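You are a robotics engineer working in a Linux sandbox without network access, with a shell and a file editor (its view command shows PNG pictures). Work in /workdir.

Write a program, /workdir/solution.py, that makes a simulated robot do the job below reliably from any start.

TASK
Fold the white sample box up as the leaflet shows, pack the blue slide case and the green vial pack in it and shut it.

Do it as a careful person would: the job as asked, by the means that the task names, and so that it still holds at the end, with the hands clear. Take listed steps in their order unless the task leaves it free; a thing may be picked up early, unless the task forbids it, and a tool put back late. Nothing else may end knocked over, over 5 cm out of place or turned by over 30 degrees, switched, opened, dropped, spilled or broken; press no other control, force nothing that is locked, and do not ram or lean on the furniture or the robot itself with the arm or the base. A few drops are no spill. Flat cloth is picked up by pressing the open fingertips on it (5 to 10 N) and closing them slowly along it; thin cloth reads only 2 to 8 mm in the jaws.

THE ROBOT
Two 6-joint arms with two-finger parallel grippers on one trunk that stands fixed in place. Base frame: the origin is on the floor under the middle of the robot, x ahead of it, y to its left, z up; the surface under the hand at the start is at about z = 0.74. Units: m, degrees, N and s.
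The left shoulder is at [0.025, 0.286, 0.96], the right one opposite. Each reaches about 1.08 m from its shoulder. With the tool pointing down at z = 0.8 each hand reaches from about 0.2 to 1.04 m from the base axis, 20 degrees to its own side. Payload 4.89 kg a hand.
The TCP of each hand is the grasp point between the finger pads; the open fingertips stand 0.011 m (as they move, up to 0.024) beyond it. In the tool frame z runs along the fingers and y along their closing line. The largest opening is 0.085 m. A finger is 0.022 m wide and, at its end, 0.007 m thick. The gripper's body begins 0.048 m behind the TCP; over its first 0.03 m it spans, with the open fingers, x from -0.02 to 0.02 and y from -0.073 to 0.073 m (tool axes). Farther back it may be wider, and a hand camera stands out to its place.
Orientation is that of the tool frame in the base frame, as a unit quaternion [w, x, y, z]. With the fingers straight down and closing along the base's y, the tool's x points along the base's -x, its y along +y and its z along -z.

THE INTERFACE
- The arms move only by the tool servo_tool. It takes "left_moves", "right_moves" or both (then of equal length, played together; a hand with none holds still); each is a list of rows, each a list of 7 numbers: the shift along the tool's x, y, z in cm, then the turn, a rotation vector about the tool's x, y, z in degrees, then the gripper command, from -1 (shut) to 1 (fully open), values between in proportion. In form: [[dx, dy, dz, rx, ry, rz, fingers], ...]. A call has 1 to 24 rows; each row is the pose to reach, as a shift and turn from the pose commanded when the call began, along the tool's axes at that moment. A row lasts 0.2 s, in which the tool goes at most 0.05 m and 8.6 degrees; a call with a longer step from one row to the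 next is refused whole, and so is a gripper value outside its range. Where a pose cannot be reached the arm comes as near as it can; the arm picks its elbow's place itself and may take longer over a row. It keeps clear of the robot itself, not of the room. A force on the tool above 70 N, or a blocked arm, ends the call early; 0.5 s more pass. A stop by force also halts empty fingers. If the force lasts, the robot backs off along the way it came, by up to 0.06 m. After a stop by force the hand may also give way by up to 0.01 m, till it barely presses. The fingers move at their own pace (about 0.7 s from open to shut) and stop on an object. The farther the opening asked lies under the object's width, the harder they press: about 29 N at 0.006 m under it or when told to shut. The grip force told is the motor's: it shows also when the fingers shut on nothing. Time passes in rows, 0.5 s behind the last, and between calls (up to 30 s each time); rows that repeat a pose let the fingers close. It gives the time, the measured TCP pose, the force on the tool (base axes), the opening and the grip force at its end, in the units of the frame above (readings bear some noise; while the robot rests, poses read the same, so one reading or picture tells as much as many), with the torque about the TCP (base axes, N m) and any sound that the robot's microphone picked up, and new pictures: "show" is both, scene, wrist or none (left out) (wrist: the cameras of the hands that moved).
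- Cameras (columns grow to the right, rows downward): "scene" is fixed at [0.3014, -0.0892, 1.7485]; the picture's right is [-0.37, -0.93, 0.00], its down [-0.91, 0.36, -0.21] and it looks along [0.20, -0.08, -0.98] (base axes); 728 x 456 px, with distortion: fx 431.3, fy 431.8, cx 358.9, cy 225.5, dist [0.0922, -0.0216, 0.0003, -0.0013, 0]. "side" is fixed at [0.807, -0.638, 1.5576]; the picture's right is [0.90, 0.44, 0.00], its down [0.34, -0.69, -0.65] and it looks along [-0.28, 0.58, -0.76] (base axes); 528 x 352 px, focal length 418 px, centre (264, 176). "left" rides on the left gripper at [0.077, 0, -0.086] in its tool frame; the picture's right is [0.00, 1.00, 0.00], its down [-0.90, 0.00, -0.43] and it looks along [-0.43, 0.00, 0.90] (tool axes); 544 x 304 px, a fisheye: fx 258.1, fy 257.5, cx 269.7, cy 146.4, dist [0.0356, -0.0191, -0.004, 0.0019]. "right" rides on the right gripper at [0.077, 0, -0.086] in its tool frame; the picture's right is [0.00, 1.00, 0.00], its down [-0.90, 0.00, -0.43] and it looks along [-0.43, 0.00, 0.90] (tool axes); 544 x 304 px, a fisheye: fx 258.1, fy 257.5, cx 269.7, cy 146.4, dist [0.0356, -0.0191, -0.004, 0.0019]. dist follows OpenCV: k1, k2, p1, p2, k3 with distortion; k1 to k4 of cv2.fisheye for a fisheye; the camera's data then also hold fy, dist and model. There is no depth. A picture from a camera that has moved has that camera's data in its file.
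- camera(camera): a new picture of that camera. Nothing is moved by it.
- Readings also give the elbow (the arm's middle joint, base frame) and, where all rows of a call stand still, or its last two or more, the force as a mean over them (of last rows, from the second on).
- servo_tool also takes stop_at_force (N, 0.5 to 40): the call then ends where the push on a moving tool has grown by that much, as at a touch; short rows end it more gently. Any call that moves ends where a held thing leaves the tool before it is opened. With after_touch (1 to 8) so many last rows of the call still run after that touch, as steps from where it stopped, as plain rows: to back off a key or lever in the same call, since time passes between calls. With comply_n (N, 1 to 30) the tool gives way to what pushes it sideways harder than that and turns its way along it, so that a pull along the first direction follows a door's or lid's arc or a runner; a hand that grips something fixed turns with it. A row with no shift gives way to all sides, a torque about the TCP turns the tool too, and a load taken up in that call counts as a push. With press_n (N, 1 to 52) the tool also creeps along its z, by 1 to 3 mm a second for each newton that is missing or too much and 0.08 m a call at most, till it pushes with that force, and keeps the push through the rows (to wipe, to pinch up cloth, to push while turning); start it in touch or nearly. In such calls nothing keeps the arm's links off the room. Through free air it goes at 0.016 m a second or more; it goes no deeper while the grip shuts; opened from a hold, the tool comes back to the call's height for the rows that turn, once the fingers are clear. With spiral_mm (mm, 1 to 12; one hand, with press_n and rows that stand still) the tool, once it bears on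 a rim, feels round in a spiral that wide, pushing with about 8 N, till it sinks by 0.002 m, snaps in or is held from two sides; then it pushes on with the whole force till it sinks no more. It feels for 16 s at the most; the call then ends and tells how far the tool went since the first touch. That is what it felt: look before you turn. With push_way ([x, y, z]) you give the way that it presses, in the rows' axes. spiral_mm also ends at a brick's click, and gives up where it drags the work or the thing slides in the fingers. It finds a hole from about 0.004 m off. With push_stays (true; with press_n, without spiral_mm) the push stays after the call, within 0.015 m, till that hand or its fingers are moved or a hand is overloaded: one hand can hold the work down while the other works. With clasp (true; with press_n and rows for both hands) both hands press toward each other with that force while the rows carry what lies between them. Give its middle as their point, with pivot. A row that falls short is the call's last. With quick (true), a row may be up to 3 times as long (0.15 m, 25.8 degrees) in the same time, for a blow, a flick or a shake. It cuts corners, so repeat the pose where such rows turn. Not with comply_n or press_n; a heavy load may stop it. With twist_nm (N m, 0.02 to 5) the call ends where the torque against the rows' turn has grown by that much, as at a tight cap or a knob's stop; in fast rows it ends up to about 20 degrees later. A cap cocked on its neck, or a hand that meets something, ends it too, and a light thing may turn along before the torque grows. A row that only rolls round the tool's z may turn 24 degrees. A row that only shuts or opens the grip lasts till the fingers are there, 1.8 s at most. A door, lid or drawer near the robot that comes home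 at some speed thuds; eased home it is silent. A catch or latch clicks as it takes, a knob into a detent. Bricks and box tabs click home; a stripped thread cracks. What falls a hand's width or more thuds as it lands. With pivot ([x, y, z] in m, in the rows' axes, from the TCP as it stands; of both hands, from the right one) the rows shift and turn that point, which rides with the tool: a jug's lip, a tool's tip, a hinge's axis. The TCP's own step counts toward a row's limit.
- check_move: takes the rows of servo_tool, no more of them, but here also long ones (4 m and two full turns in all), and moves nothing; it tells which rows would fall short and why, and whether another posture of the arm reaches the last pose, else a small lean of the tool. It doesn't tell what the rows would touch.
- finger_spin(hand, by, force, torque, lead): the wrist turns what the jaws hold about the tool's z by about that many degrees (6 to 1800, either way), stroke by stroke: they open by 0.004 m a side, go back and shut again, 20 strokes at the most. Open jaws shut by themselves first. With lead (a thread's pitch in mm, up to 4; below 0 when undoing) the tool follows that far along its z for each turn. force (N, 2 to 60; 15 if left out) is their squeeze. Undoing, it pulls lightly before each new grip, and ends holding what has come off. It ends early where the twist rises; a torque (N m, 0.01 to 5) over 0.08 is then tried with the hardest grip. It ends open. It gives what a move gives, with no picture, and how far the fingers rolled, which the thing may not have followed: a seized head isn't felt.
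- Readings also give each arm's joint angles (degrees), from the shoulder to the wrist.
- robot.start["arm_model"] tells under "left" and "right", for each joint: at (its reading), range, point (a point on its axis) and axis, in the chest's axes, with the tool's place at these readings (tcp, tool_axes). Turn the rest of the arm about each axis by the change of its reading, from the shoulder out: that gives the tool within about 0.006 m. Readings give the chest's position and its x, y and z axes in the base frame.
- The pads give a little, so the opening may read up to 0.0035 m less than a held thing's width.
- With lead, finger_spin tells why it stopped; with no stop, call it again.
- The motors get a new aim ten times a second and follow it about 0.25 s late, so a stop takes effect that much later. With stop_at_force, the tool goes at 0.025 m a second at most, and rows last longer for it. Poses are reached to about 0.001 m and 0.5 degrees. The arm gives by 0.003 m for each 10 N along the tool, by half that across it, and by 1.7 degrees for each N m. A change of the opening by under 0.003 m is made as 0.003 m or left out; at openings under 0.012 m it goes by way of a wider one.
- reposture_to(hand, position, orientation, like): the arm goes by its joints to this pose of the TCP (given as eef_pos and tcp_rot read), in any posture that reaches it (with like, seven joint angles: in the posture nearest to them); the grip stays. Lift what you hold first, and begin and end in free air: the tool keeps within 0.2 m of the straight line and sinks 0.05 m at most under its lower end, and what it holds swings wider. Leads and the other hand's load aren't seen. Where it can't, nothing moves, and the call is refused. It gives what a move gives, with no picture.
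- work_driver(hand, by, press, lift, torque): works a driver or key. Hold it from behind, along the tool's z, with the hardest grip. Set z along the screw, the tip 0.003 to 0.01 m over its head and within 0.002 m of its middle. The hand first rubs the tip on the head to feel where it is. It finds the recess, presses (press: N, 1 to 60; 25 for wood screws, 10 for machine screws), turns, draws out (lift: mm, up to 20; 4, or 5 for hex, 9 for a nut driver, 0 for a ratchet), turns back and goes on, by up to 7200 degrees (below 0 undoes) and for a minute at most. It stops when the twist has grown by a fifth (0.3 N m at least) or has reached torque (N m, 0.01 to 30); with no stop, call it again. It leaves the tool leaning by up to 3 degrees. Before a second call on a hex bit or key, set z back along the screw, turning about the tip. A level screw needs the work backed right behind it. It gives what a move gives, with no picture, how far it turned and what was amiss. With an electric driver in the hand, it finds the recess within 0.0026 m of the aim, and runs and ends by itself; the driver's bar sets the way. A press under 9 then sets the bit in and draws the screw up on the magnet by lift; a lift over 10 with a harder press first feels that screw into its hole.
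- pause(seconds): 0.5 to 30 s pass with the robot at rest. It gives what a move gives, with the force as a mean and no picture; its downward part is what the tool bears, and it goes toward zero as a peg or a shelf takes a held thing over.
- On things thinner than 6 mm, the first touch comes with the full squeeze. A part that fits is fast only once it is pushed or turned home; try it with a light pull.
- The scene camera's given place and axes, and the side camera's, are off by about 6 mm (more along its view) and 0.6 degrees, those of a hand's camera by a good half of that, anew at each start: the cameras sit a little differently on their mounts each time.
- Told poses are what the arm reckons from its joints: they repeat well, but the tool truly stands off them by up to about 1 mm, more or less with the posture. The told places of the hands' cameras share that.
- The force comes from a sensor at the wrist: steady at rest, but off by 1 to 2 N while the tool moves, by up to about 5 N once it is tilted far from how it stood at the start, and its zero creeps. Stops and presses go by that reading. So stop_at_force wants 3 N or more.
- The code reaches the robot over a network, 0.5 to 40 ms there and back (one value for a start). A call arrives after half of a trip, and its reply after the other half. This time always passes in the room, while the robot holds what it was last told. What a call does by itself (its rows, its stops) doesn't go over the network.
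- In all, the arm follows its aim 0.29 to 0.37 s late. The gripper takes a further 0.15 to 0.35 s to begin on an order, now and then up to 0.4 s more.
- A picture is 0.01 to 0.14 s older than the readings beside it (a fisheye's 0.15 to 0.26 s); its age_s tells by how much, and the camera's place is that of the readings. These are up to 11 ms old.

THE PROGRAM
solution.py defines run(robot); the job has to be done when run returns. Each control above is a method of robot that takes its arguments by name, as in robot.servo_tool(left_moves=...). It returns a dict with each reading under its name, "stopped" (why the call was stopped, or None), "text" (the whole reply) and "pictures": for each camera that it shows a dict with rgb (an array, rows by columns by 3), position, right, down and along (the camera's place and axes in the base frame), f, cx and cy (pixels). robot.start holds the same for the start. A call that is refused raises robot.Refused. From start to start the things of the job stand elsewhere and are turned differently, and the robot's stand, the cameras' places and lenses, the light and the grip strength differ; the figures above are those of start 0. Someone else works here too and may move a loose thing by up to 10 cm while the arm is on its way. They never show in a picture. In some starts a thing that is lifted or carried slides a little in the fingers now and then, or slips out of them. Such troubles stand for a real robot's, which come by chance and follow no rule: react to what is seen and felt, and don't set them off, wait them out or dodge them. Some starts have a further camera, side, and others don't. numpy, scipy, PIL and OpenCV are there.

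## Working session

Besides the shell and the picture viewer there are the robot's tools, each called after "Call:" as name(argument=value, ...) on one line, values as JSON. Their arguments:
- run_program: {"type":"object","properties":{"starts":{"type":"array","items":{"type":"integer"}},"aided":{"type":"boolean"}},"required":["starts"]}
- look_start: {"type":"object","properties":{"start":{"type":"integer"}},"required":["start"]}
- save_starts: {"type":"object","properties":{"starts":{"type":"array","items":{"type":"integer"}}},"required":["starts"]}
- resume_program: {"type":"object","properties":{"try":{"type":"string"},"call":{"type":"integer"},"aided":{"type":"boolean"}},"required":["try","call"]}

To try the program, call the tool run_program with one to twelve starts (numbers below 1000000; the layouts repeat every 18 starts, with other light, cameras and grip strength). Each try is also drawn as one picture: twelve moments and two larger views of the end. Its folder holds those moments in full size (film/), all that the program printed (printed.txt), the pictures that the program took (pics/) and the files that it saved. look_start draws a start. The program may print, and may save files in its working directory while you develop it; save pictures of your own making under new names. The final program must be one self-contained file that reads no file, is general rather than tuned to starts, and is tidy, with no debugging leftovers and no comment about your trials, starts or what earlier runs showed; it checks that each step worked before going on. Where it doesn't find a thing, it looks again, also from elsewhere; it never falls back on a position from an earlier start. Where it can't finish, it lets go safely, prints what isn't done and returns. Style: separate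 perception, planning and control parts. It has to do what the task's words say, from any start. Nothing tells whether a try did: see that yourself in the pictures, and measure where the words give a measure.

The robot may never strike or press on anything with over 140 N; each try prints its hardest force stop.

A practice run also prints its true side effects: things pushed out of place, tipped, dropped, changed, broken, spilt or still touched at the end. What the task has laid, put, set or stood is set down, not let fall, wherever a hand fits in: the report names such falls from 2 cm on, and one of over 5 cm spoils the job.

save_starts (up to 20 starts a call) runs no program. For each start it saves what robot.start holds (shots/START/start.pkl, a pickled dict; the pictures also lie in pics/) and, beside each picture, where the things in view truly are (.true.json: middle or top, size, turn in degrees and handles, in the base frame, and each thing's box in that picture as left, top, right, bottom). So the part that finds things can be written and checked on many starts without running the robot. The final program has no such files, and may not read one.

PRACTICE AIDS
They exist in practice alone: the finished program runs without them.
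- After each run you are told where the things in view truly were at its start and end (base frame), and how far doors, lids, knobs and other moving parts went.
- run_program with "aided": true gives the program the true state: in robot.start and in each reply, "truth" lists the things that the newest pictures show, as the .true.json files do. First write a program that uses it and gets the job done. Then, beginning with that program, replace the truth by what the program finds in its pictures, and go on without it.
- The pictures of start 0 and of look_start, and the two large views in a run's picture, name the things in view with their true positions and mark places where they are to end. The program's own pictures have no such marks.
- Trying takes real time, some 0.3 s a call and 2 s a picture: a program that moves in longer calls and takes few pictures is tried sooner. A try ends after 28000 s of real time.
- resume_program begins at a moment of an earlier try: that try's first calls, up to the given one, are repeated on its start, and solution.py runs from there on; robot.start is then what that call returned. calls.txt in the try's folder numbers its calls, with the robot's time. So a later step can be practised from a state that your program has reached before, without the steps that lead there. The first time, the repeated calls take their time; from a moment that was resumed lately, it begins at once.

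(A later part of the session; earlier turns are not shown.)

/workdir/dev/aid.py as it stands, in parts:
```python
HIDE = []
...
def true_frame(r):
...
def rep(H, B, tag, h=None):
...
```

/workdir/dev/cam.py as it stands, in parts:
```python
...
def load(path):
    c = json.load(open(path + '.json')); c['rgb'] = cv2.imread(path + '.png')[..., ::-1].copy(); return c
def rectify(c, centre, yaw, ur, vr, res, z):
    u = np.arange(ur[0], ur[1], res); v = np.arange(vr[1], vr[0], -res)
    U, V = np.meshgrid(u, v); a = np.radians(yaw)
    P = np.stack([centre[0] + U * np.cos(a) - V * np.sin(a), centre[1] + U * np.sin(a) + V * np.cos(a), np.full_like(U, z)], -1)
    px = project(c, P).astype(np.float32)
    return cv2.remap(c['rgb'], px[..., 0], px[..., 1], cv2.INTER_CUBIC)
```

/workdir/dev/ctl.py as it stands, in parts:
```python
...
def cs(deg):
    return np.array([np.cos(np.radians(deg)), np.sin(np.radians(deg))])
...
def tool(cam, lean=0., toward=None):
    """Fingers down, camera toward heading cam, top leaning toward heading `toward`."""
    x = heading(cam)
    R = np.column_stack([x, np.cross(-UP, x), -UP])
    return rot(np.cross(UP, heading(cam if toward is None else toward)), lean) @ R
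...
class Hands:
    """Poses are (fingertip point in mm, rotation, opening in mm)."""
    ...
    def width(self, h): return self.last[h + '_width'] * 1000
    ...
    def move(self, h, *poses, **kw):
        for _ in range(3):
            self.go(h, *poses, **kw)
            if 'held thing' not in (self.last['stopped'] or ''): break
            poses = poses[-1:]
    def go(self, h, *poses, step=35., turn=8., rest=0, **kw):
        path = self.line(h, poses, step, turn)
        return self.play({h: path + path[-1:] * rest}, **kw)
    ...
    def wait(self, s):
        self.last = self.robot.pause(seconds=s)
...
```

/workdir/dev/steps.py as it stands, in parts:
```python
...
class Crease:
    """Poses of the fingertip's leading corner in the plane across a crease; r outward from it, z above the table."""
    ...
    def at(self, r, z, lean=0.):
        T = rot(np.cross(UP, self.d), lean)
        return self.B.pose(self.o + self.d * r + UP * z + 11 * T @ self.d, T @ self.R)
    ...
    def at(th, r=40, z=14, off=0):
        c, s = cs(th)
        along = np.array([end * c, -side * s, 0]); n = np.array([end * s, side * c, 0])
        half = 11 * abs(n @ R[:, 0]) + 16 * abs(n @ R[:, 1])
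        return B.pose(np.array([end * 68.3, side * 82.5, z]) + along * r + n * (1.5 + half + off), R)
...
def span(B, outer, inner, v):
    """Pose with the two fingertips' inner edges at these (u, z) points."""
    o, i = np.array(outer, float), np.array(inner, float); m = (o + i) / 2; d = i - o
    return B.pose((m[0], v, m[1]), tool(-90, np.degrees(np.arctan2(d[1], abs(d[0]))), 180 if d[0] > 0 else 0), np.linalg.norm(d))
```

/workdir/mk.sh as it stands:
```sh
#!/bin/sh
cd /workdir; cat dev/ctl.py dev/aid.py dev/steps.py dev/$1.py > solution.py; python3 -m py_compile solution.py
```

Call:
resume_program(try="026_start3", call=184, aided=true)

```text
start 3: the program ran to its end; ended at 377 s after 17 calls; force stops 0; side effects: sp box lid is still touched; picture: runs/027_start3/film.png
truly, at the start (base frame, m): white sample box middle [0.56, -0.013, 0.741], turned 177.0 degrees; blue slide case middle [0.461, 0.237, 0.749], turned 159.0 degrees; white sample box inside top [0.56, -0.015, 0.743], turned 177.0 degrees; green vial pack middle [0.355, -0.183, 0.749], turned -153.0 degrees; white sample box left lid wing middle [0.646, -0.206, 0.741], turned to 0.0 degrees (shut 90.0, open 0.0); white sample box inner wall middle [0.567, 0.137, 0.741], turned to 0.0 degrees (shut 90.0, open 0.0); white sample box lid middle [0.551, -0.199, 0.741], turned to 0.0 degrees (shut 90.0, open 0.0); white sample box lid flap middle [0.547, -0.285, 0.741], turned to 0.0 degrees (shut 90.0, open 0.0); white sample box wall top middle [0.566, 0.11, 0.741], turned to -0.0 degrees (shut 90.0, open 0.0); white sample box left back ear middle [0.66, -0.113, 0.741], turned to 0.0 degrees (shut 90.0, open 0.0); white sample box back wall middle [0.555, -0.109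, 0.741], turned to -0.0 degrees (shut 90.0, open 0.0); white sample box front wall middle [0.564, 0.083, 0.741], turned to -0.0 degrees (shut 90.0, open 0.0); white sample box right lid wing middle [0.456, -0.197, 0.741], turned to 0.0 degrees (shut 90.0, open 0.0); white sample box left front ear middle [0.67, 0.079, 0.741], turned to -0.0 degrees (shut 90.0, open 0.0); white sample box right front ear middle [0.459, 0.089, 0.741], turned to -0.0 degrees (shut 90.0, open 0.0); white sample box left side middle [0.665, -0.018, 0.741], turned to -0.0 degrees (shut 90.0, open 0.0)
truly, at the end (base frame, m): white sample box middle [0.573, -0.011, 0.741], turned -179.0 degrees; blue slide case middle [0.461, 0.237, 0.749], turned 159.0 degrees; white sample box inside top [0.573, -0.013, 0.743], turned -179.0 degrees; green vial pack middle [0.355, -0.183, 0.749], turned -153.0 degrees; white sample box back wall middle [0.575, -0.082, 0.766], turned to 90.6 degrees (shut 90.0, open 0.0); white sample box lid flap middle [0.572, 0.057, 0.836], turned to 49.1 degrees (shut 90.0, open 0.0); white sample box lid middle [0.574, -0.021, 0.817], turned to 65.2 degrees (shut 90.0, open 0.0); white sample box right back ear middle [0.52, -0.078, 0.766], turned to 93.9 degrees (shut 90.0, open 0.0); white sample box wall top middle [0.572, 0.058, 0.79], turned to 80.3 degrees (shut 90.0, open 0.0); white sample box left back ear middle [0.63, -0.075, 0.766], turned to 95.5 degrees (shut 90.0, open 0.0); white sample box front wall middle [0.572, 0.061, 0.766], turned to 89.5 degrees (shut 90.0, open 0.0); white sample box inner wall middle [0.572, 0.054, 0.767], turned to 98.7 degrees (shut 90.0, open 0.0); white sample box right lid wing middle [0.496, -0.012, 0.802], turned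 to 87.6 degrees (shut 90.0, open 0.0); white sample box right front ear middle [0.52, 0.057, 0.766], turned to 89.6 degrees (shut 90.0, open 0.0); white sample box right side middle [0.492, -0.012, 0.766], turned to 89.7 degrees (shut 90.0, open 0.0); white sample box left lid wing middle [0.651, -0.01, 0.802], turned to 89.3 degrees (shut 90.0, open 0.0)
truly, parts that move: white sample box left lid wing turns from 90 (shut) to 0 (open) degrees: 0 at the start, 0 to 89.4 on the way, 89.3 at the end; white sample box inner wall turns from 90 (shut) to 0 (open) degrees: 0 at the start, 0 to 98.7 on the way, 98.7 at the end; white sample box lid turns from 90 (shut) to 0 (open) degrees: 0 at the start, -0.2 to 65.2 on the way, 65.2 at the end; white sample box lid flap turns from 90 (shut) to 0 (open) degrees: 0 at the start, 0 to 67.7 on the way, 49.1 at the end; white sample box wall top turns from 90 (shut) to 0 (open) degrees: -0 at the start, -0 to 80.3 on the way, 80.3 at the end; white sample box left back ear turns from 90 (shut) to 0 (open) degrees: 0 at the start, 0 to 163 on the way, 95.5 at the end; white sample box back wall turns from 90 (shut) to 0 (open) degrees: -0 at the start, -0.6 to 90.7 on the way, 90.6 at the end; white sample box front wall turns from 90 (shut) to 0 (open) degrees: -0 at the start, -0 to 89.8 on the way, 89.5 at the end
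347 under: tip [230.4, 0.0, 14.6] F [0.8, 0.6, 0.6] | Lbe 96 Rbe 93 bw 15 Lw 89 Rw 87 flap 50 | box [0, 0, 1] 0 t0
349 raise (25, 8, 95): tip [204.9, -0.4, 59.6] F [1.6, 0.6, 0.0] | Lbe 96 Rbe 93 bw 29 lid 6 Lw 89 Rw 87 flap 50 | box [0, 0, 1] 0 t0
351 raise (45, 10, 75): tip [158.9, -0.8, 88.0] F [2.0, 1.0, 0.2] | Lbe 96 Rbe 93 bw 45 lid 10 Lw 89 Rw 87 flap 49 | box [0, 0, 2] 0 t0
352 raise (70, 10, 55): tip [108.2, -0.7, 92.7] F [2.3, -0.1, 0.8] | Lbe 96 Rbe 93 bw 70 lid 8 Lw 89 Rw 87 flap 49 | box [0, 0, 1] 0 t0
354 raise (91, 10, 45): tip [73.5, -1.6, 85.7] F [3.2, 0.7, 0.5] | Lbe 96 Rbe 93 bw 91 lid 8 Lw 89 Rw 87 flap 49 | box [0, 0, 1] 0 t0
358 held: tip [73.2, -1.4, 86.1] F [2.8, 0.3, 0.2] | Lbe 96 Rbe 93 bw 91 lid 9 Lw 89 Rw 87 flap 49 | box [-1, 0, 2] 0 t0
361 raised: tip [250.6, -0.2, 62.7] F [1.1, 0.6, 0.9] | Lbe 96 Rbe 93 bw 43 Lw 89 Rw 87 flap 49 | box [-1, 0, 1] 0 t0
362 free: tip [250.9, -0.8, 62.7] F [1.4, 0.7, 0.5] | Lbe 96 Rbe 93 bw 43 Lw 89 Rw 87 flap 49 | box [0, 0, 1] 0 t0
364 stop: tip [-80.7, 0.3, 38.0] F [-0.6, 0.9, 1.6] | Lbe 96 Rbe 93 bw 42 Lw 89 Rw 87 flap 49 | box [1, -1, 1] 0 t0
367 behind: tip [133.7, -0.7, 72.7] F [1.7, 0.5, 0.3] | Lbe 96 Rbe 93 bw 69 lid 2 Lw 89 Rw 87 flap 49 | box [0, 4, 1] 3 t0
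369 beta 90 w 63: tip [90.7, -0.2, 78.6] F [1.9, 0.6, 0.5] | Lbe 96 Rbe 93 bw 89 lid 4 Lw 89 Rw 87 flap 49 | box [1, 5, 3] 3 t1
371 beta 70 w 63: tip [71.3, -0.7, 75.0] F [3.9, 0.7, 1.3] | Lbe 96 Rbe 94 bw 91 lid 18 Lw 89 Rw 87 flap 49 | box [0, 5, 3] 4 t1
372 beta 55 w 63: tip [60.2, -0.7, 69.0] F [3.8, 0.2, 1.1] | Lbe 96 Rbe 94 bw 91 lid 34 Lw 89 Rw 87 flap 49 | box [0, 6, 2] 4 t1
373 beta 44 w 67: tip [55.4, -1.1, 63.0] F [3.2, 0.3, 1.4] | Lbe 96 Rbe 94 bw 91 lid 44 Lw 89 Rw 87 flap 49 | box [-1, 6, 1] 4 t0
374 beta 34 w 67: tip [52.4, -0.7, 57.7] F [3.5, 0.9, 1.7] | Lbe 96 Rbe 94 bw 91 lid 54 Lw 89 Rw 88 flap 49 | box [-1, 6, 1] 4 t0
376 beta 24 w 67: tip [50.2, -0.9, 51.7] F [1.9, 0.6, 1.9] | Lbe 96 Rbe 94 bw 91 lid 65 Lw 89 Rw 88 flap 49 | box [0, 6, 1] 4 t0
378 ready: tip [-111.9, 0.6, 71.5] F [-0.1, 0.4, -0.2] | Lbe 96 Rbe 94 bw 91 lid 65 Lw 89 Rw 88 flap 49 | box [0, 6, 1] 4 t0
```

```bash
cd /workdir && tail -1 runs/027_start3/calls.txt; cat > dev/e16.py <<'EOF'
def lid_point(beta, r):
    c, s = cs(beta); return (71.3 - r * c + 1.5 * s, 49.4 + r * s + 1.5 * c)

def run(robot):
    H = Hands(robot); B = true_frame(robot.start); h = 'right'
    HIDE.extend('Ls Rs Lfe Rfe fw wt iw Lbe Rbe'.split())
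    F = Crease(B, (-73.3, 0), 180, 0, tool(180))
    for r, z in ((15, 72), (9, 63), (3, 56), (-5, 56), (-12.5, 56)):
        H.go('left', F.at(r, z), step=4); rep(H, B, f'tuck', 'left')
    for beta in (17, 10):
        H.move(h, span(B, (74.5, 25), lid_point(beta, 55), 0), step=2, turn=2, rest=1); rep(H, B, f'beta {beta} w {H.width(h):.0f}', h)
    H.go('left', F.at(10, 58), F.at(10, 100), show='both'); rep(H, B, 'left off', 'left')
    H.go('left', F.at(-45, 100), F.at(-45, 75)); 
    H.go('left', F.at(-45, 48), stop_at_force=12); rep(H, B, 'pressed', 'left')
    H.wait(3)
    H.move(h, span(B, (95, 35), (30, 85), 0), span(B, (150, 80), (85, 130), 0)); rep(H, B, 'right off', h)
    H.go('left', F.at(-45, 100), F.at(40, 160), show='both'); rep(H, B, 'left off', 'left')
    H.wait(20); rep(H, B, 'end', 'left')
EOF
./mk.sh e16
```

```text
201 377.5 s servo_tool
```

Call:
resume_program(try="027_start3", call=201, aided=true)

```text
start 3: the program ran to its end; ended at 418 s after 14 calls; force stops 0; side effects: none; picture: runs/028_start3/film.png
truly, at the start (base frame, m): white sample box middle [0.56, -0.013, 0.741], turned 177.0 degrees; blue slide case middle [0.461, 0.237, 0.749], turned 159.0 degrees; white sample box inside top [0.56, -0.015, 0.743], turned 177.0 degrees; green vial pack middle [0.355, -0.183, 0.749], turned -153.0 degrees; white sample box left lid wing middle [0.646, -0.206, 0.741], turned to 0.0 degrees (shut 90.0, open 0.0); white sample box inner wall middle [0.567, 0.137, 0.741], turned to 0.0 degrees (shut 90.0, open 0.0); white sample box lid middle [0.551, -0.199, 0.741], turned to 0.0 degrees (shut 90.0, open 0.0); white sample box lid flap middle [0.547, -0.285, 0.741], turned to 0.0 degrees (shut 90.0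, open 0.0); white sample box wall top middle [0.566, 0.11, 0.741], turned to -0.0 degrees (shut 90.0, open 0.0); white sample box left back ear middle [0.66, -0.113, 0.741], turned to 0.0 degrees (shut 90.0, open 0.0); white sample box back wall middle [0.555, -0.109, 0.741], turned to -0.0 degrees (shut 90.0, open 0.0); white sample box front wall middle [0.564, 0.083, 0.741], turned to -0.0 degrees (shut 90.0, open 0.0); white sample box right lid wing middle [0.456, -0.197, 0.741], turned to 0.0 degrees (shut 90.0, open 0.0); white sample box left front ear middle [0.67, 0.079, 0.741], turned to -0.0 degrees (shut 90.0, open 0.0); white sample box right front ear middle [0.459, 0.089, 0.741], turned to -0.0 degrees (shut 90.0, open 0.0); white sample box left side middle [0.665, -0.018, 0.741], turned to -0.0 degrees (shut 90.0, open 0.0)
truly, at the end (base frame, m): white sample box middle [0.582, -0.007, 0.741], turned -178.0 degrees; blue slide case middle [0.461, 0.237, 0.749], turned 159.0 degrees; white sample box inside top [0.582, -0.009, 0.743], turned -178.0 degrees; green vial pack middle [0.355, -0.183, 0.749], turned -153.0 degrees; white sample box back wall middle [0.584, -0.08, 0.766], turned to 87.5 degrees (shut 90.0, open 0.0); white sample box right back ear middle [0.53, -0.078, 0.766], turned to 89.4 degrees (shut 90.0, open 0.0); white sample box left back ear middle [0.639, -0.074, 0.766], turned to 89.6 degrees (shut 90.0, open 0.0); white sample box lid middle [0.582, -0.015, 0.788], turned to 94.2 degrees (shut 90.0, open 0.0); white sample box wall top middle [0.579, 0.061, 0.79], turned to 80.3 degrees (shut 90.0, open 0.0); white sample box right lid wing middle [0.504, -0.015, 0.769], turned to 87.8 degrees (shut 90.0, open 0.0);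 white sample box front wall middle [0.579, 0.064, 0.766], turned to 89.5 degrees (shut 90.0, open 0.0); white sample box inner wall middle [0.58, 0.057, 0.767], turned to 98.8 degrees (shut 90.0, open 0.0); white sample box right side middle [0.5, -0.01, 0.766], turned to 89.7 degrees (shut 90.0, open 0.0); white sample box lid flap middle [0.58, 0.053, 0.766], turned to 85.5 degrees (shut 90.0, open 0.0); white sample box left lid wing middle [0.659, -0.009, 0.769], turned to 88.8 degrees (shut 90.0, open 0.0); white sample box right front ear middle [0.527, 0.059, 0.766], turned to 89.6 degrees (shut 90.0, open 0.0)
truly, parts that move: white sample box left lid wing turns from 90 (shut) to 0 (open) degrees: 0 at the start, 0 to 89.3 on the way, 88.8 at the end; white sample box inner wall turns from 90 (shut) to 0 (open) degrees: 0 at the start, 0 to 99.2 on the way, 98.8 at the end; white sample box lid turns from 90 (shut) to 0 (open) degrees: 0 at the start, 0 to 94.2 on the way, 94.2 at the end; white sample box lid flap turns from 90 (shut) to 0 (open) degrees: 0 at the start, 0 to 102.6 on the way, 85.5 at the end; white sample box wall top turns from 90 (shut) to 0 (open) degrees: -0 at the start, -0 to 80.3 on the way, 80.3 at the end; white sample box left back ear turns from 90 (shut) to 0 (open) degrees: 0 at the start, 0 to 95.7 on the way, 89.6 at the end; white sample box back wall turns from 90 (shut) to 0 (open) degrees: -0 at the start, -0 to 90.7 on the way, 87.5 at the end; white sample box front wall turns from 90 (shut) to 0 (open) degrees: -0 at the start, -0 to 89.8 on the way, 89.5 at the end
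379 tuck: tip [-98.6, -0.4, 72.2] F [-0.2, 0.3, 0.0] | bw 91 lid 65 Lw 89 Rw 88 flap 49 | box [0, 0, 1] -0 t0
380 tuck: tip [-93.8, -0.4, 62.6] F [-1.0, 0.1, 0.6] | bw 91 lid 65 Lw 89 Rw 88 flap 60 | box [0, 0, 1] -0 t0
381 tuck: tip [-87.7, -0.4, 55.9] F [-2.2, 0.5, 0.7] | bw 91 lid 65 Lw 89 Rw 88 flap 74 | box [0, 0, 1] -0 t0
382 tuck: tip [-79.6, -1.1, 55.8] F [-3.1, -0.3, 0.2] | bw 90 lid 63 Lw 89 Rw 88 flap 87 | box [0, 0, 1] -0 t0
384 tuck: tip [-72.2, -1.0, 55.0] F [-2.8, 0.2, -0.1] | bw 91 lid 63 Lw 89 Rw 88 flap 98 | box [0, 0, 1] -0 t0
386 beta 17 w 71: tip [47.1, -0.5, 46.9] F [2.8, -1.2, 3.6] | bw 91 lid 70 Lw 89 Rw 88 flap 103 | box [0, 8, 1] 1 t0
387 beta 10 w 69: tip [46.6, -0.0, 44.1] F [3.1, -0.8, 5.2] | bw 90 lid 77 Lw 89 Rw 88 flap 99 | box [0, 9, 1] 1 t0
388 left off: tip [-94.0, -0.4, 100.7] F [0.3, 0.4, -0.1] | bw 89 lid 80 Lw 89 Rw 88 flap 95 | box [-2, 9, 1] 1 t0
391 pressed: tip [-39.5, -0.2, 48.9] F [-0.2, 0.2, 2.4] | bw 87 lid 94 Lw 89 Rw 88 flap 86 | box [-3, 9, 1] 1 t0
396 right off: tip [117.3, -0.3, 104.4] F [0.7, -0.1, 0.4] | bw 88 lid 94 Lw 89 Rw 88 flap 86 | box [-3, 9, 1] 1 t0
398 left off: tip [-124.6, -0.2, 161.0] F [0.2, 0.4, -0.4] | bw 88 lid 94 Lw 89 Rw 88 flap 86 | box [-3, 9, 1] 1 t0
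418 end: tip [-124.3, -0.2, 160.7] F [0.2, 0.3, -0.2] | bw 88 lid 94 Lw 89 Rw 88 flap 86 | box [-3, 9, 1] 1 t0
```

View /workdir/runs/028_start3/film.png

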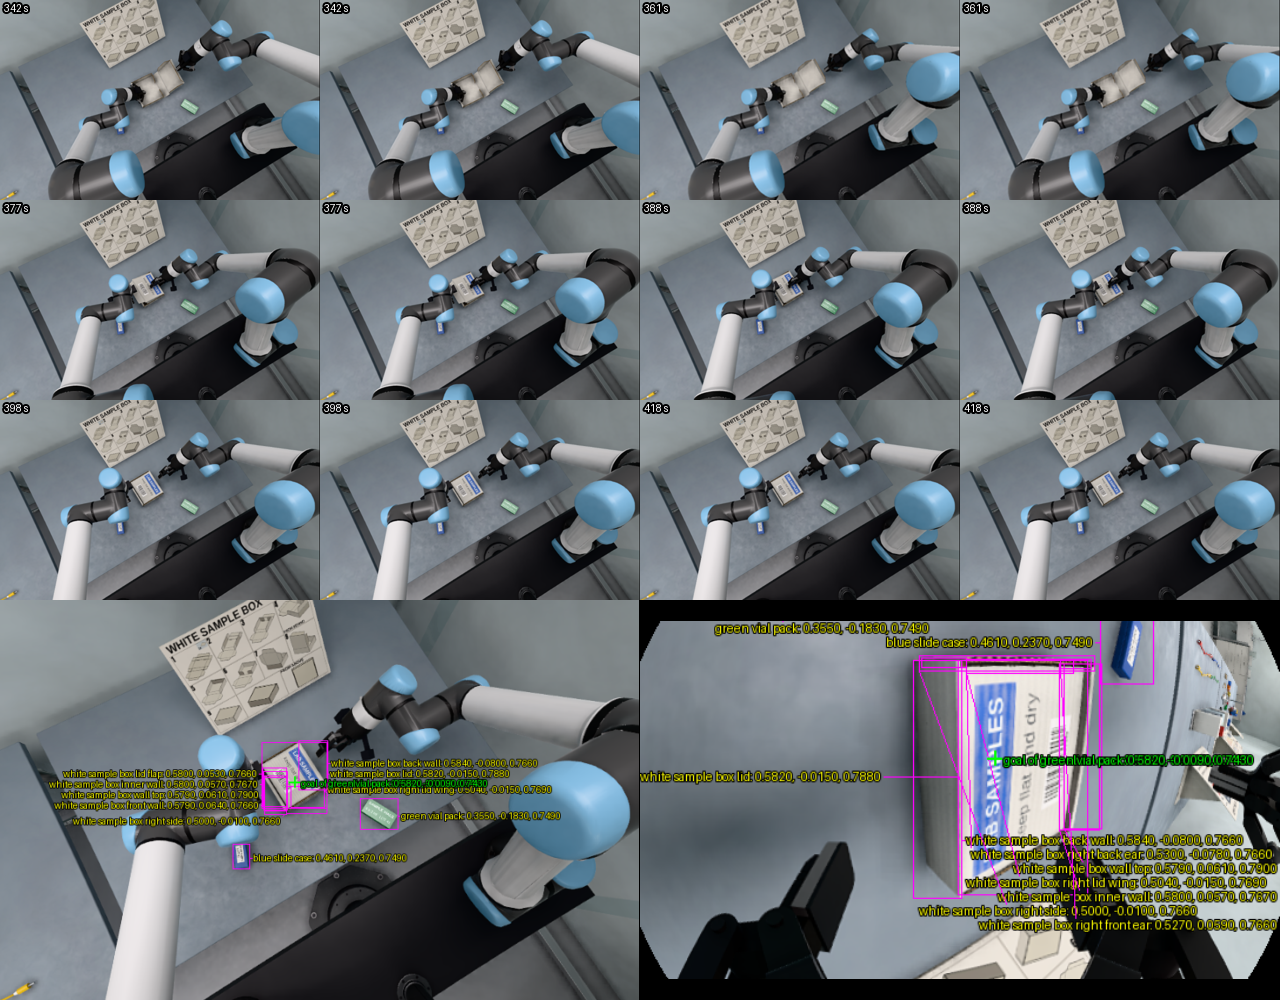

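```bash
cd /workdir && ls shots/0 shots/0/pics 2>/dev/null; python3 - <<'EOF'
import json,glob,pickle
f=sorted(glob.glob('shots/0/**/*scene*.true.json',recursive=True))[0]; print(f)
t=json.load(open(f)); t=t if isinstance(t,list) else t.get('things',t)
for x in t[:30]:
    if any(k in x['name'] for k in('leaflet','blue','green')) or x['name']=='white sample box': print(x)
s=pickle.load(open('shots/0/start.pkl','rb')); print(s.keys()); print({k:(v if k!='rgb' else v.shape) for k,v in s['pictures']['left'].items()}); print(s['arm_model']['left'])
EOF
```

```text
shots/0:
pics
start.pkl

shots/0/pics:
000_left.json
000_left.png
000_left.true.json
000_right.json
000_right.png
000_right.true.json
000_scene.json
000_scene.png
000_scene.true.json
000_side.json
000_side.png
000_side.true.json
shots/0/pics/000_scene.true.json
{'name': 'white sample box', 'centre': [0.448, -0.075, 0.741], 'size': [0.163, 0.143, 0.003], 'yaw': -95.0, 'tilt': 0, 'foot_top_z': [0.74, 0.743], 'box': [291, 223, 375, 301]}
{'name': 'blue slide case', 'centre': [0.475, 0.128, 0.749], 'size': [0.089, 0.039, 0.018], 'yaw': 173.0, 'tilt': 0, 'foot_top_z': [0.74, 0.758], 'box': [233, 261, 258, 303]}
{'name': 'green vial pack', 'centre': [0.47, -0.372, 0.749], 'size': [0.1, 0.05, 0.018], 'yaw': -134.0, 'tilt': 0, 'foot_top_z': [0.74, 0.758], 'box': [421, 189, 469, 225]}
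{'name': 'box leaflet', 'centre': [0.916, -0.014, 0.873], 'size': [0.42, 0.193, 0.265], 'yaw': -80.0, 'tilt': 0, 'foot_top_z': [0.74, 1.005], 'box': [88, -13, 335, 164]}
dict_keys(['stopped', 'text', 'time', 'left_eef_pos', 'left_tcp_rot', 'left_contact_force', 'left_torque', 'left_width', 'left_gripper_force', 'left_joint angles', 'left_elbow', 'right_eef_pos', 'right_tcp_rot', 'right_contact_force', 'right_torque', 'right_width', 'right_gripper_force', 'right_joint angles', 'right_elbow', 'chest position', 'chest axes', 'pictures', 'arm_model'])
{'position': array([0.5392, 0.138 , 1.1347]), 'right': array([-1.5e-03,  1.0e+00, -9.0e-04]), 'down': array([0.9025, 0.0017, 0.4308]), 'along': array([ 4.308e-01, -3.000e-04, -9.025e-01]), 'f': 258.1, 'cx': 269.7, 'cy': 146.4, 'fy': 257.5, 'dist': array([ 0.0356, -0.0191, -0.004 ,  0.0019]), 'model': 'fisheye', 'age_s': 0.231, 'rgb': (304, 544, 3)}
{'at': [14.56, 17.03, 0.0, 84.07, 101.1, 89.99, 14.58], 'range': [[-170.0, 170.0], [-95.0, 112.0], [0.0, 0.0], [2.0, 164.0], [-66.0, 273.0], [-170.0, 170.0], [-175.0, 175.0]], 'point': [[0.06, 0.42, 0.0], [0.0253, 0.2864, 0.0], [0.0253, 0.2864, 0.0], [0.1787, 0.3819, 0.4064], [0.551, 0.2852, 0.3308], [0.5191, 0.1623, 0.3308], [0.6159, 0.1371, 0.2308]], 'axis': [[0.0, 0.0, -1.0], [0.2515, 0.9679, 0.0], [0.0, 0.0, 0.0], [0.2515, 0.9679, 0.0], [-0.2515, -0.9679, 0.0], [0.9679, -0.2515, -0.0002], [0.0002, 0.0001, 1.0]], 'slides': [False, False, False, False, False, False, False], 'tcp': [0.6158, 0.1371, 0.0888], 'tool_axes': [[-1.0, -0.0004, 0.0002], [-0.0004, 1.0, -0.0001], [-0.0002, -0.0001, -1.0]]}
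```

Call:
save_starts(starts=[18,19,20,21,22,23,24,25,26,27,28,29,30,31,32,33,34,35])

```text
shots/18: start.pkl, pics/000_scene.true.json, pics/000_right.true.json, pics/000_left.true.json, pics/000_side.true.json
shots/19: start.pkl, pics/000_scene.true.json, pics/000_right.true.json, pics/000_left.true.json, pics/000_side.true.json
shots/20: start.pkl, pics/000_scene.true.json, pics/000_right.true.json, pics/000_left.true.json, pics/000_side.true.json
shots/21: start.pkl, pics/000_scene.true.json, pics/000_right.true.json, pics/000_left.true.json, pics/000_side.true.json
shots/22: start.pkl, pics/000_scene.true.json, pics/000_right.true.json, pics/000_left.true.json, pics/000_side.true.json
shots/23: start.pkl, pics/000_scene.true.json, pics/000_right.true.json, pics/000_left.true.json, pics/000_side.true.json
shots/24: start.pkl, pics/000_scene.true.json, pics/000_right.true.json, pics/000_left.true.json, pics/000_side.true.json
shots/25: start.pkl, pics/000_scene.true.json, pics/000_right.true.json, pics/000_left.true.json, pics/000_side.true.json
shots/26: start.pkl, pics/000_scene.true.json, pics/000_right.true.json, pics/000_left.true.json, pics/000_side.true.json
shots/27: start.pkl, pics/000_scene.true.json, pics/000_right.true.json, pics/000_left.true.json, pics/000_side.true.json
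shots/28: start.pkl, pics/000_scene.true.json, pics/000_right.true.json, pics/000_left.true.json, pics/000_side.true.json
shots/29: start.pkl, pics/000_scene.true.json, pics/000_right.true.json, pics/000_left.true.json, pics/000_side.true.json
shots/30: start.pkl, pics/000_scene.true.json, pics/000_right.true.json, pics/000_left.true.json, pics/000_side.true.json
shots/31: start.pkl, pics/000_scene.true.json, pics/000_right.true.json, pics/000_left.true.json, pics/000_side.true.json
shots/32: start.pkl, pics/000_scene.true.json, pics/000_right.true.json, pics/000_left.true.json, pics/000_side.true.json
shots/33: start.pkl, pics/000_scene.true.json, pics/000_right.true.json, pics/000_left.true.json, pics/000_side.true.json
shots/34: start.pkl, pics/000_scene.true.json, pics/000_right.true.json, pics/000_left.true.json, pics/000_side.true.json
shots/35: start.pkl, pics/000_scene.true.json, pics/000_right.true.json, pics/000_left.true.json, pics/000_side.true.json
```

```bash
cd /workdir && cat > dev/data.py <<'EOF'
import json, pickle, numpy as np
def start(n): return pickle.load(open(f'/workdir/shots/{n}/start.pkl','rb'))
def things(n):
    import glob; T={}
    for f in sorted(glob.glob(f'/workdir/shots/{n}/pics/*.true.json')):
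        t=json.load(open(f)); t=t if isinstance(t,list) else t['things']
        for x in t: T[x['name']]=x
    return T
EOF
cd dev && python3 - <<'EOF'
from data import *; from cam import *
import cv2
for n in range(36):
    T=things(n); s=start(n)
    def f(k):
        if k not in T: return 'none'
        c=T[k]['centre']; return f"({c[0]:.2f},{c[1]:+.2f},{c[2]:.3f}) {T[k]['yaw']+(90 if k in('white sample box','box leaflet') else 0):+.0f}"
    sc=s['pictures']['scene']
    print(n,'box',f('white sample box'),'blue',f('blue slide case'),'green',f('green vial pack'),'leaf',f('box leaflet'),'cam',np.round(sc['position'],2),'side' in s['pictures'],np.round(s['left_eef_pos'],2),np.round(s['right_eef_pos'],2)) if n<18 or n in(18,19,27) else 0
for part in (0,1):
    tiles=[]
    for n in range(18*part,18*part+18):
        c=start(n)['pictures']['scene']
        im=rectify(c,(0,0),-90,(-0.7,0.7),(0.1,1.1),0.0042,0.743)[...,::-1].copy()
        cv2.putText(im,str(n),(4,18),0,0.6,(0,0,255),2); tiles.append(im)
    tiles+= [np.zeros_like(tiles[0])]*2
    cv2.imwrite(f'm{part}.png',np.vstack([np.hstack(tiles[i:i+4]) for i in range(0,20,4)]))
EOF
```

```text
0 box (0.45,-0.07,0.741) -5 blue (0.47,+0.13,0.749) +173 green (0.47,-0.37,0.749) -134 leaf (0.92,-0.01,0.873) +10 cam [ 0.3  -0.09  1.75] True [0.62 0.14 1.05] [ 0.52 -0.38  0.98]
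1 box (0.49,+0.04,0.741) -38 blue (0.47,+0.33,0.749) +160 green (0.52,-0.32,0.749) -105 leaf none cam [ 0.62 -0.06  1.81] True [0.6  0.24 1.02] [ 0.69 -0.28  1.01]
2 box (0.51,-0.01,0.741) -6 blue (0.44,+0.21,0.749) +172 green (0.48,-0.24,0.749) -159 leaf (0.90,+0.07,0.873) +5 cam [ 0.22 -0.06  1.71] True [0.69 0.33 0.98] [ 0.58 -0.2   1.04]
3 box (0.56,-0.01,0.741) +267 blue (0.46,+0.24,0.749) +159 green (0.35,-0.18,0.749) -153 leaf none cam [0.33 0.06 1.8 ] True [0.58 0.31 1.01] [ 0.63 -0.23  1.05]
4 box (0.56,+0.07,0.741) -55 blue (0.53,+0.29,0.749) -176 green (0.52,-0.24,0.749) +56 leaf none cam [0.46 0.05 1.81] True [0.56 0.26 1.01] [ 0.56 -0.23  1.07]
5 box (0.56,-0.13,0.741) +45 blue (0.42,+0.09,0.749) +144 green (0.55,-0.41,0.749) -57 leaf none cam [ 0.18 -0.17  1.74] True [0.65 0.03 1.  ] [ 0.46 -0.38  1.08]
6 box (0.58,+0.06,0.741) +48 blue (0.50,+0.26,0.749) +35 green (0.36,-0.25,0.749) -39 leaf none cam [0.3  0.2  1.76] True [0.54 0.33 0.98] [ 0.55 -0.13  1.06]
7 box (0.60,-0.15,0.741) +266 blue (0.50,+0.32,0.749) +119 green (0.39,-0.27,0.749) +27 leaf none cam [0.29 0.01 1.82] True [0.54 0.15 1.06] [ 0.53 -0.28  0.98]
8 box (0.59,-0.05,0.741) -10 blue (0.69,+0.23,0.749) +134 green (0.53,-0.27,0.749) -160 leaf none cam [0.39 0.09 1.72] True [0.68 0.29 1.01] [ 0.64 -0.27  0.98]
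9 box (0.60,-0.19,0.741) +191 blue (0.62,+0.23,0.749) -110 green (0.50,-0.42,0.749) -129 leaf (0.94,-0.11,0.873) +11 cam [ 0.29 -0.07  1.8 ] True [0.65 0.15 1.04] [ 0.59 -0.48  1.04]
10 box (0.48,-0.02,0.741) -9 blue (0.56,+0.29,0.749) +113 green (0.47,-0.26,0.749) +156 leaf (0.92,+0.13,0.873) +15 cam [ 0.33 -0.03  1.81] True [0.69 0.36 1.05] [ 0.64 -0.22  1.05]
11 box (0.45,+0.01,0.741) -8 blue (0.48,+0.27,0.749) -42 green (0.35,-0.23,0.749) +99 leaf (0.93,-0.10,0.873) +13 cam [ 0.34 -0.25  1.81] True [0.54 0.27 1.01] [ 0.61 -0.25  1.04]
12 box (0.44,-0.05,0.741) -42 blue (0.36,+0.22,0.749) +143 green (0.39,-0.34,0.749) -83 leaf (0.91,+0.02,0.873) -11 cam [ 0.1  -0.18  2.15] True [0.64 0.19 1.07] [ 0.63 -0.34  1.04]
13 box (0.57,+0.03,0.741) -59 blue (0.56,+0.30,0.749) +164 green (0.49,-0.30,0.749) +109 leaf none cam [0.36 0.06 1.83] True [0.57 0.27 1.05] [ 0.64 -0.31  1.04]
14 box (0.42,-0.00,0.741) -3 blue (0.44,+0.27,0.749) +121 green (0.40,-0.22,0.749) -103 leaf (0.90,-0.10,0.873) +10 cam [ 0.22 -0.11  1.77] True [0.64 0.22 1.06] [ 0.6  -0.25  1.05]
15 box (0.52,+0.05,0.741) -31 blue (0.44,+0.28,0.749) +47 green (0.42,-0.23,0.749) +138 leaf (0.94,+0.17,0.873) -6 cam [0.28 0.45 2.09] True [0.66 0.27 1.04] [ 0.55 -0.13  1.06]
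16 box (0.43,+0.02,0.741) -89 blue (0.36,+0.30,0.749) -116 green (0.33,-0.34,0.749) -102 leaf (0.80,+0.07,0.873) +14 cam [ 0.13 -0.09  1.82] True [0.67 0.35 0.98] [ 0.55 -0.25  1.06]
17 box (0.56,+0.01,0.741) -56 blue (0.53,+0.27,0.749) -155 green (0.45,-0.28,0.749) -122 leaf none cam [ 0.25 -0.02  1.73] True [0.57 0.28 1.04] [ 0.6  -0.27  1.01]
18 box (0.45,-0.07,0.741) -5 blue (0.47,+0.13,0.749) +173 green (0.47,-0.37,0.749) -134 leaf none cam [ 0.35 -0.07  1.75] True [0.55 0.11 1.08] [ 0.6  -0.46  1.07]
19 box (0.49,+0.04,0.741) -38 blue (0.47,+0.33,0.749) +160 green (0.52,-0.32,0.749) -105 leaf none cam [ 0.33 -0.04  1.79] True [0.61 0.34 0.97] [ 0.58 -0.21  1.06]
27 box (0.60,-0.19,0.741) +191 blue (0.62,+0.23,0.749) -110 green (0.50,-0.42,0.749) -129 leaf none cam [ 0.31 -0.33  1.78] True [0.56 0.07 1.08] [ 0.64 -0.39  1.05]
```

View /workdir/dev/m0.png

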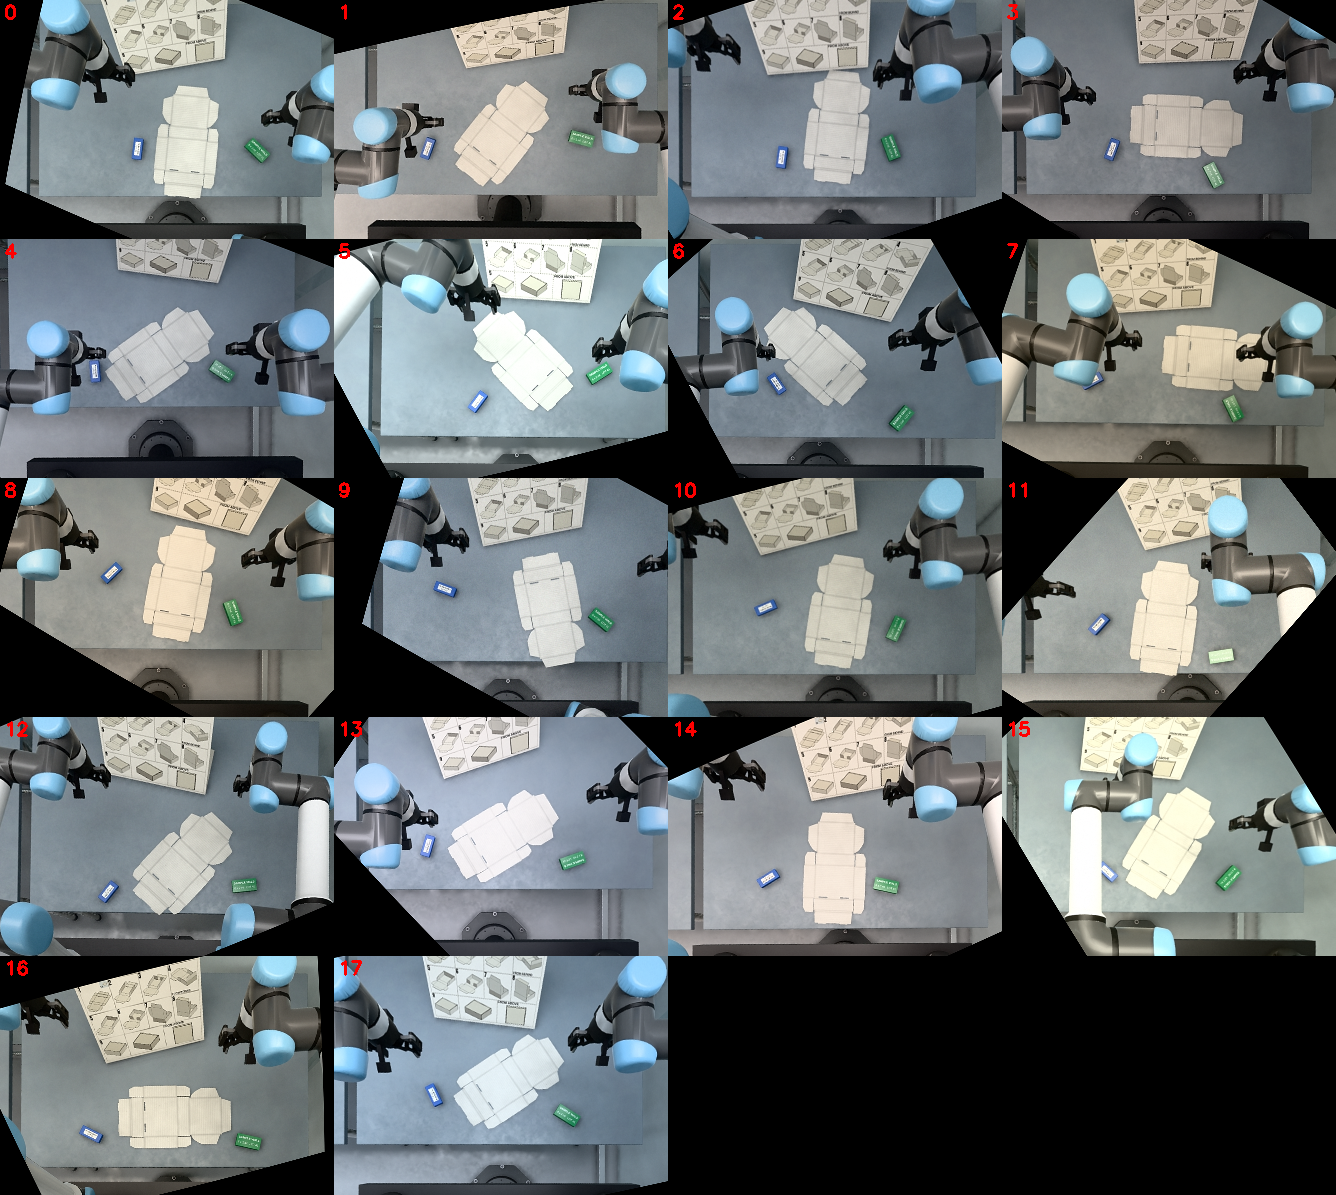

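View /workdir/dev/m1.png

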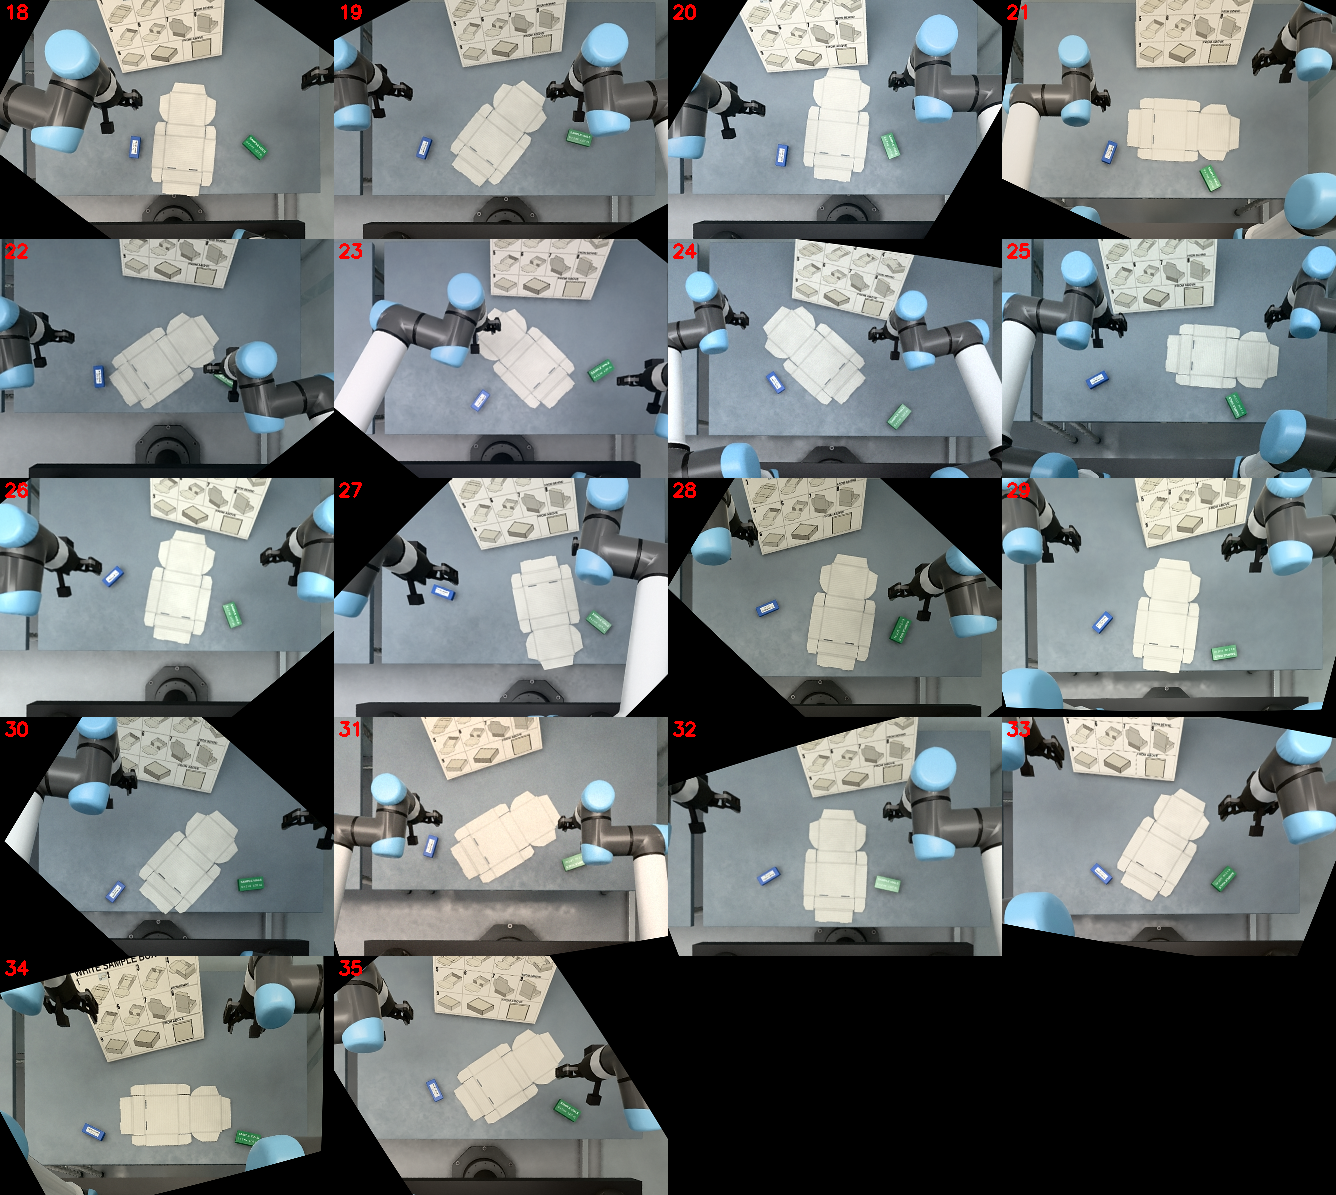

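```bash
cd /workdir/dev && python3 - <<'EOF'
from data import *; from cam import *
import cv2
def feat(im):
    L=np.log(im.astype(np.float32)+8); return np.stack([L.mean(-1), L[...,0]-L[...,2], L[...,1]-(L[...,0]+L[...,2])/2, L[...,2]-L[...,1]],-1)
np.set_printoptions(precision=2,suppress=True,linewidth=200)
tiles=[]
for n in range(36):
    T=things(n); c=start(n)['pictures']['scene']
    tb=feat(rectify(c,(0,0),0,(0.4,0.75),(-0.45,0.45),0.004,0.743)).reshape(-1,4); t=np.median(tb,0)
    b=T['white sample box']; k=np.median(feat(rectify(c,b['centre'],b['yaw'],(-.05,.05),(-.05,.05),0.004,0.743)).reshape(-1,4),0)
    o=[]
    row=[]
    for nm,j in(('blue slide case',3),('green vial pack',2)):
        if nm in T:
            b=T[nm]; im=rectify(c,b['centre'],b['yaw'],(-.08,.08),(-.055,.055),0.0015,0.758); f=feat(im)-t
            o.append(np.percentile(f[...,j],[50,80,90,97])); row.append(im[:73,:106])
        else: row.append(np.zeros((73,106,3),np.uint8))
    tiles.append(np.hstack(row))
    print(n,'table',t,'card',k-t,*o)
cv2.imwrite('a.png',np.vstack([np.hstack(tiles[i:i+6]) for i in range(0,36,6)])[...,::-1])
EOF
```

```text
0 table [ 5.03 -0.13  0.03  0.03] card [ 0.44  0.18  0.   -0.09] [0.01 0.03 0.41 0.48] [0.01 0.42 0.58 0.76]
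1 table [ 5.08 -0.01  0.01 -0.01] card [ 0.36  0.16  0.   -0.08] [0.01 0.07 0.35 0.44] [0.01 0.28 0.35 0.41]
2 table [ 4.93 -0.17  0.    0.08] card [ 0.43  0.2   0.   -0.1 ] [0.   0.06 0.39 0.47] [0.01 0.48 0.62 0.68]
3 table [ 4.89 -0.07  0.    0.03] card [ 0.39  0.18  0.   -0.09] [0.   0.05 0.37 0.46] [0.   0.17 0.21 0.28]
4 table [ 4.91 -0.2   0.    0.1 ] card [ 0.44  0.18  0.   -0.1 ] [0.01 0.12 0.33 0.4 ] [0.01 0.22 0.33 0.47]
5 table [ 5.29 -0.17  0.04  0.05] card [ 0.27  0.18 -0.03 -0.06] [0.   0.04 0.37 0.44] [0.02 0.48 0.62 0.68]
6 table [ 4.9  -0.18  0.02  0.07] card [ 0.43  0.19 -0.   -0.09] [0.01 0.12 0.39 0.47] [0.01 0.5  0.61 0.7 ]
7 table [ 4.97  0.11  0.04 -0.1 ] card [ 0.39  0.11  0.   -0.05] [0.04 0.17 0.24 0.44] [0.02 0.27 0.43 0.71]
8 table [ 5.07  0.04  0.03 -0.05] card [ 0.36  0.16 -0.   -0.08] [0.01 0.06 0.47 0.54] [0.01 0.4  0.56 0.72]
9 table [ 5.08 -0.16  0.01  0.07] card [ 0.37  0.18  0.   -0.09] [0.01 0.05 0.44 0.5 ] [0.01 0.55 0.72 0.87]
10 table [ 4.93 -0.09  0.03  0.01] card [ 0.42  0.18  0.   -0.09] [0.01 0.07 0.38 0.5 ] [0.01 0.34 0.49 0.68]
11 table [ 5.14  0.01  0.03 -0.03] card [ 0.34  0.15  0.   -0.08] [0.01 0.09 0.38 0.48] [0.01 0.1  0.11 0.12]
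12 table [ 4.95 -0.14  0.02  0.05] card [ 0.44  0.18  0.   -0.09] [0.   0.06 0.37 0.44] [0.01 0.29 0.42 0.6 ]
13 table [ 5.23 -0.16 -0.01  0.1 ] card [ 0.31  0.17  0.   -0.09] [0.01 0.04 0.32 0.36] [0.01 0.34 0.46 0.55]
14 table [ 5.07 -0.06  0.    0.03] card [ 0.41  0.17  0.   -0.09] [0.   0.06 0.39 0.47] [0.   0.26 0.35 0.49]
15 table [ 5.27  0.    0.05 -0.04] card [ 0.26  0.11  0.   -0.07] [0.02 0.04 0.2  0.33] [0.01 0.47 0.6  0.65]
16 table [ 4.99 -0.05  0.03 -0.01] card [ 0.45  0.18 -0.   -0.09] [0.   0.02 0.41 0.45] [0.01 0.43 0.52 0.62]
17 table [ 5.16 -0.24  0.01  0.11] card [ 0.34  0.17 -0.   -0.09] [0.01 0.05 0.4  0.47] [0.01 0.31 0.47 0.74]
18 table [ 5.03 -0.04  0.02 -0.01] card [ 0.4   0.17  0.   -0.08] [0.01 0.05 0.38 0.46] [0.01 0.58 0.77 0.91]
19 table [ 4.98 -0.09  0.02  0.03] card [ 0.41  0.17  0.   -0.09] [0.01 0.07 0.38 0.46] [0.01 0.29 0.38 0.46]
20 table [ 5.16 -0.14  0.02  0.05] card [ 0.36  0.18 -0.   -0.08] [0.01 0.06 0.36 0.43] [0.01 0.2  0.27 0.36]
21 table [ 5.1  -0.02  0.02 -0.01] card [ 0.34  0.15 -0.   -0.08] [0.01 0.05 0.43 0.49] [0.   0.26 0.4  0.53]
22 table [ 4.9  -0.16  0.02  0.05] card [ 0.4   0.18 -0.   -0.09] [0.02 0.09 0.39 0.52] [0.02 0.1  0.19 0.34]
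23 table [ 5.11 -0.13 -0.01  0.07] card [ 0.35  0.17  0.   -0.09] [0.01 0.04 0.25 0.31] [0.01 0.4  0.52 0.61]
24 table [ 5.08 -0.17  0.01  0.07] card [ 0.39  0.17  0.   -0.09] [0.01 0.03 0.33 0.41] [0.01 0.18 0.24 0.29]
25 table [ 5.07 -0.21  0.04  0.07] card [ 0.38  0.19 -0.   -0.09] [0.01 0.07 0.43 0.5 ] [0.02 0.42 0.58 0.75]
26 table [ 5.12 -0.13  0.03  0.03] card [ 0.42  0.18 -0.   -0.09] [0.01 0.08 0.35 0.49] [0.01 0.25 0.32 0.43]
27 table [ 5.14 -0.14  0.01  0.06] card [ 0.3   0.18  0.   -0.09] [0.01 0.12 0.38 0.49] [0.01 0.2  0.26 0.35]
28 table [ 4.89 -0.06  0.04 -0.02] card [ 0.38  0.17  0.   -0.09] [0.01 0.04 0.46 0.5 ] [0.02 0.62 0.71 0.78]
29 table [ 5.14 -0.1   0.03  0.01] card [ 0.38  0.17 -0.   -0.08] [0.   0.05 0.42 0.48] [0.01 0.24 0.31 0.38]
30 table [ 4.92 -0.16  0.03  0.05] card [ 0.43  0.18 -0.   -0.09] [0.   0.02 0.32 0.36] [0.02 0.53 0.68 0.76]
31 table [ 5.17  0.02  0.01 -0.03] card [ 0.33  0.13  0.   -0.06] [0.02 0.08 0.34 0.43] [0.04 0.13 0.16 0.23]
32 table [ 5.03 -0.09  0.03  0.01] card [ 0.41  0.17  0.   -0.08] [0.01 0.07 0.34 0.43] [0.01 0.13 0.15 0.19]
33 table [ 5.09 -0.07  0.01  0.02] card [ 0.39  0.17  0.   -0.08] [0.   0.02 0.35 0.42] [0.01 0.43 0.57 0.63]
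34 table [ 4.94 -0.02  0.05 -0.04] card [ 0.44  0.18 -0.   -0.08] [0.   0.03 0.42 0.47] [0.05 0.46 0.65 0.76]
35 table [ 5.08 -0.01  0.02 -0.02] card [ 0.3   0.15  0.   -0.08] [0.01 0.03 0.33 0.4 ] [0.01 0.49 0.58 0.65]
```

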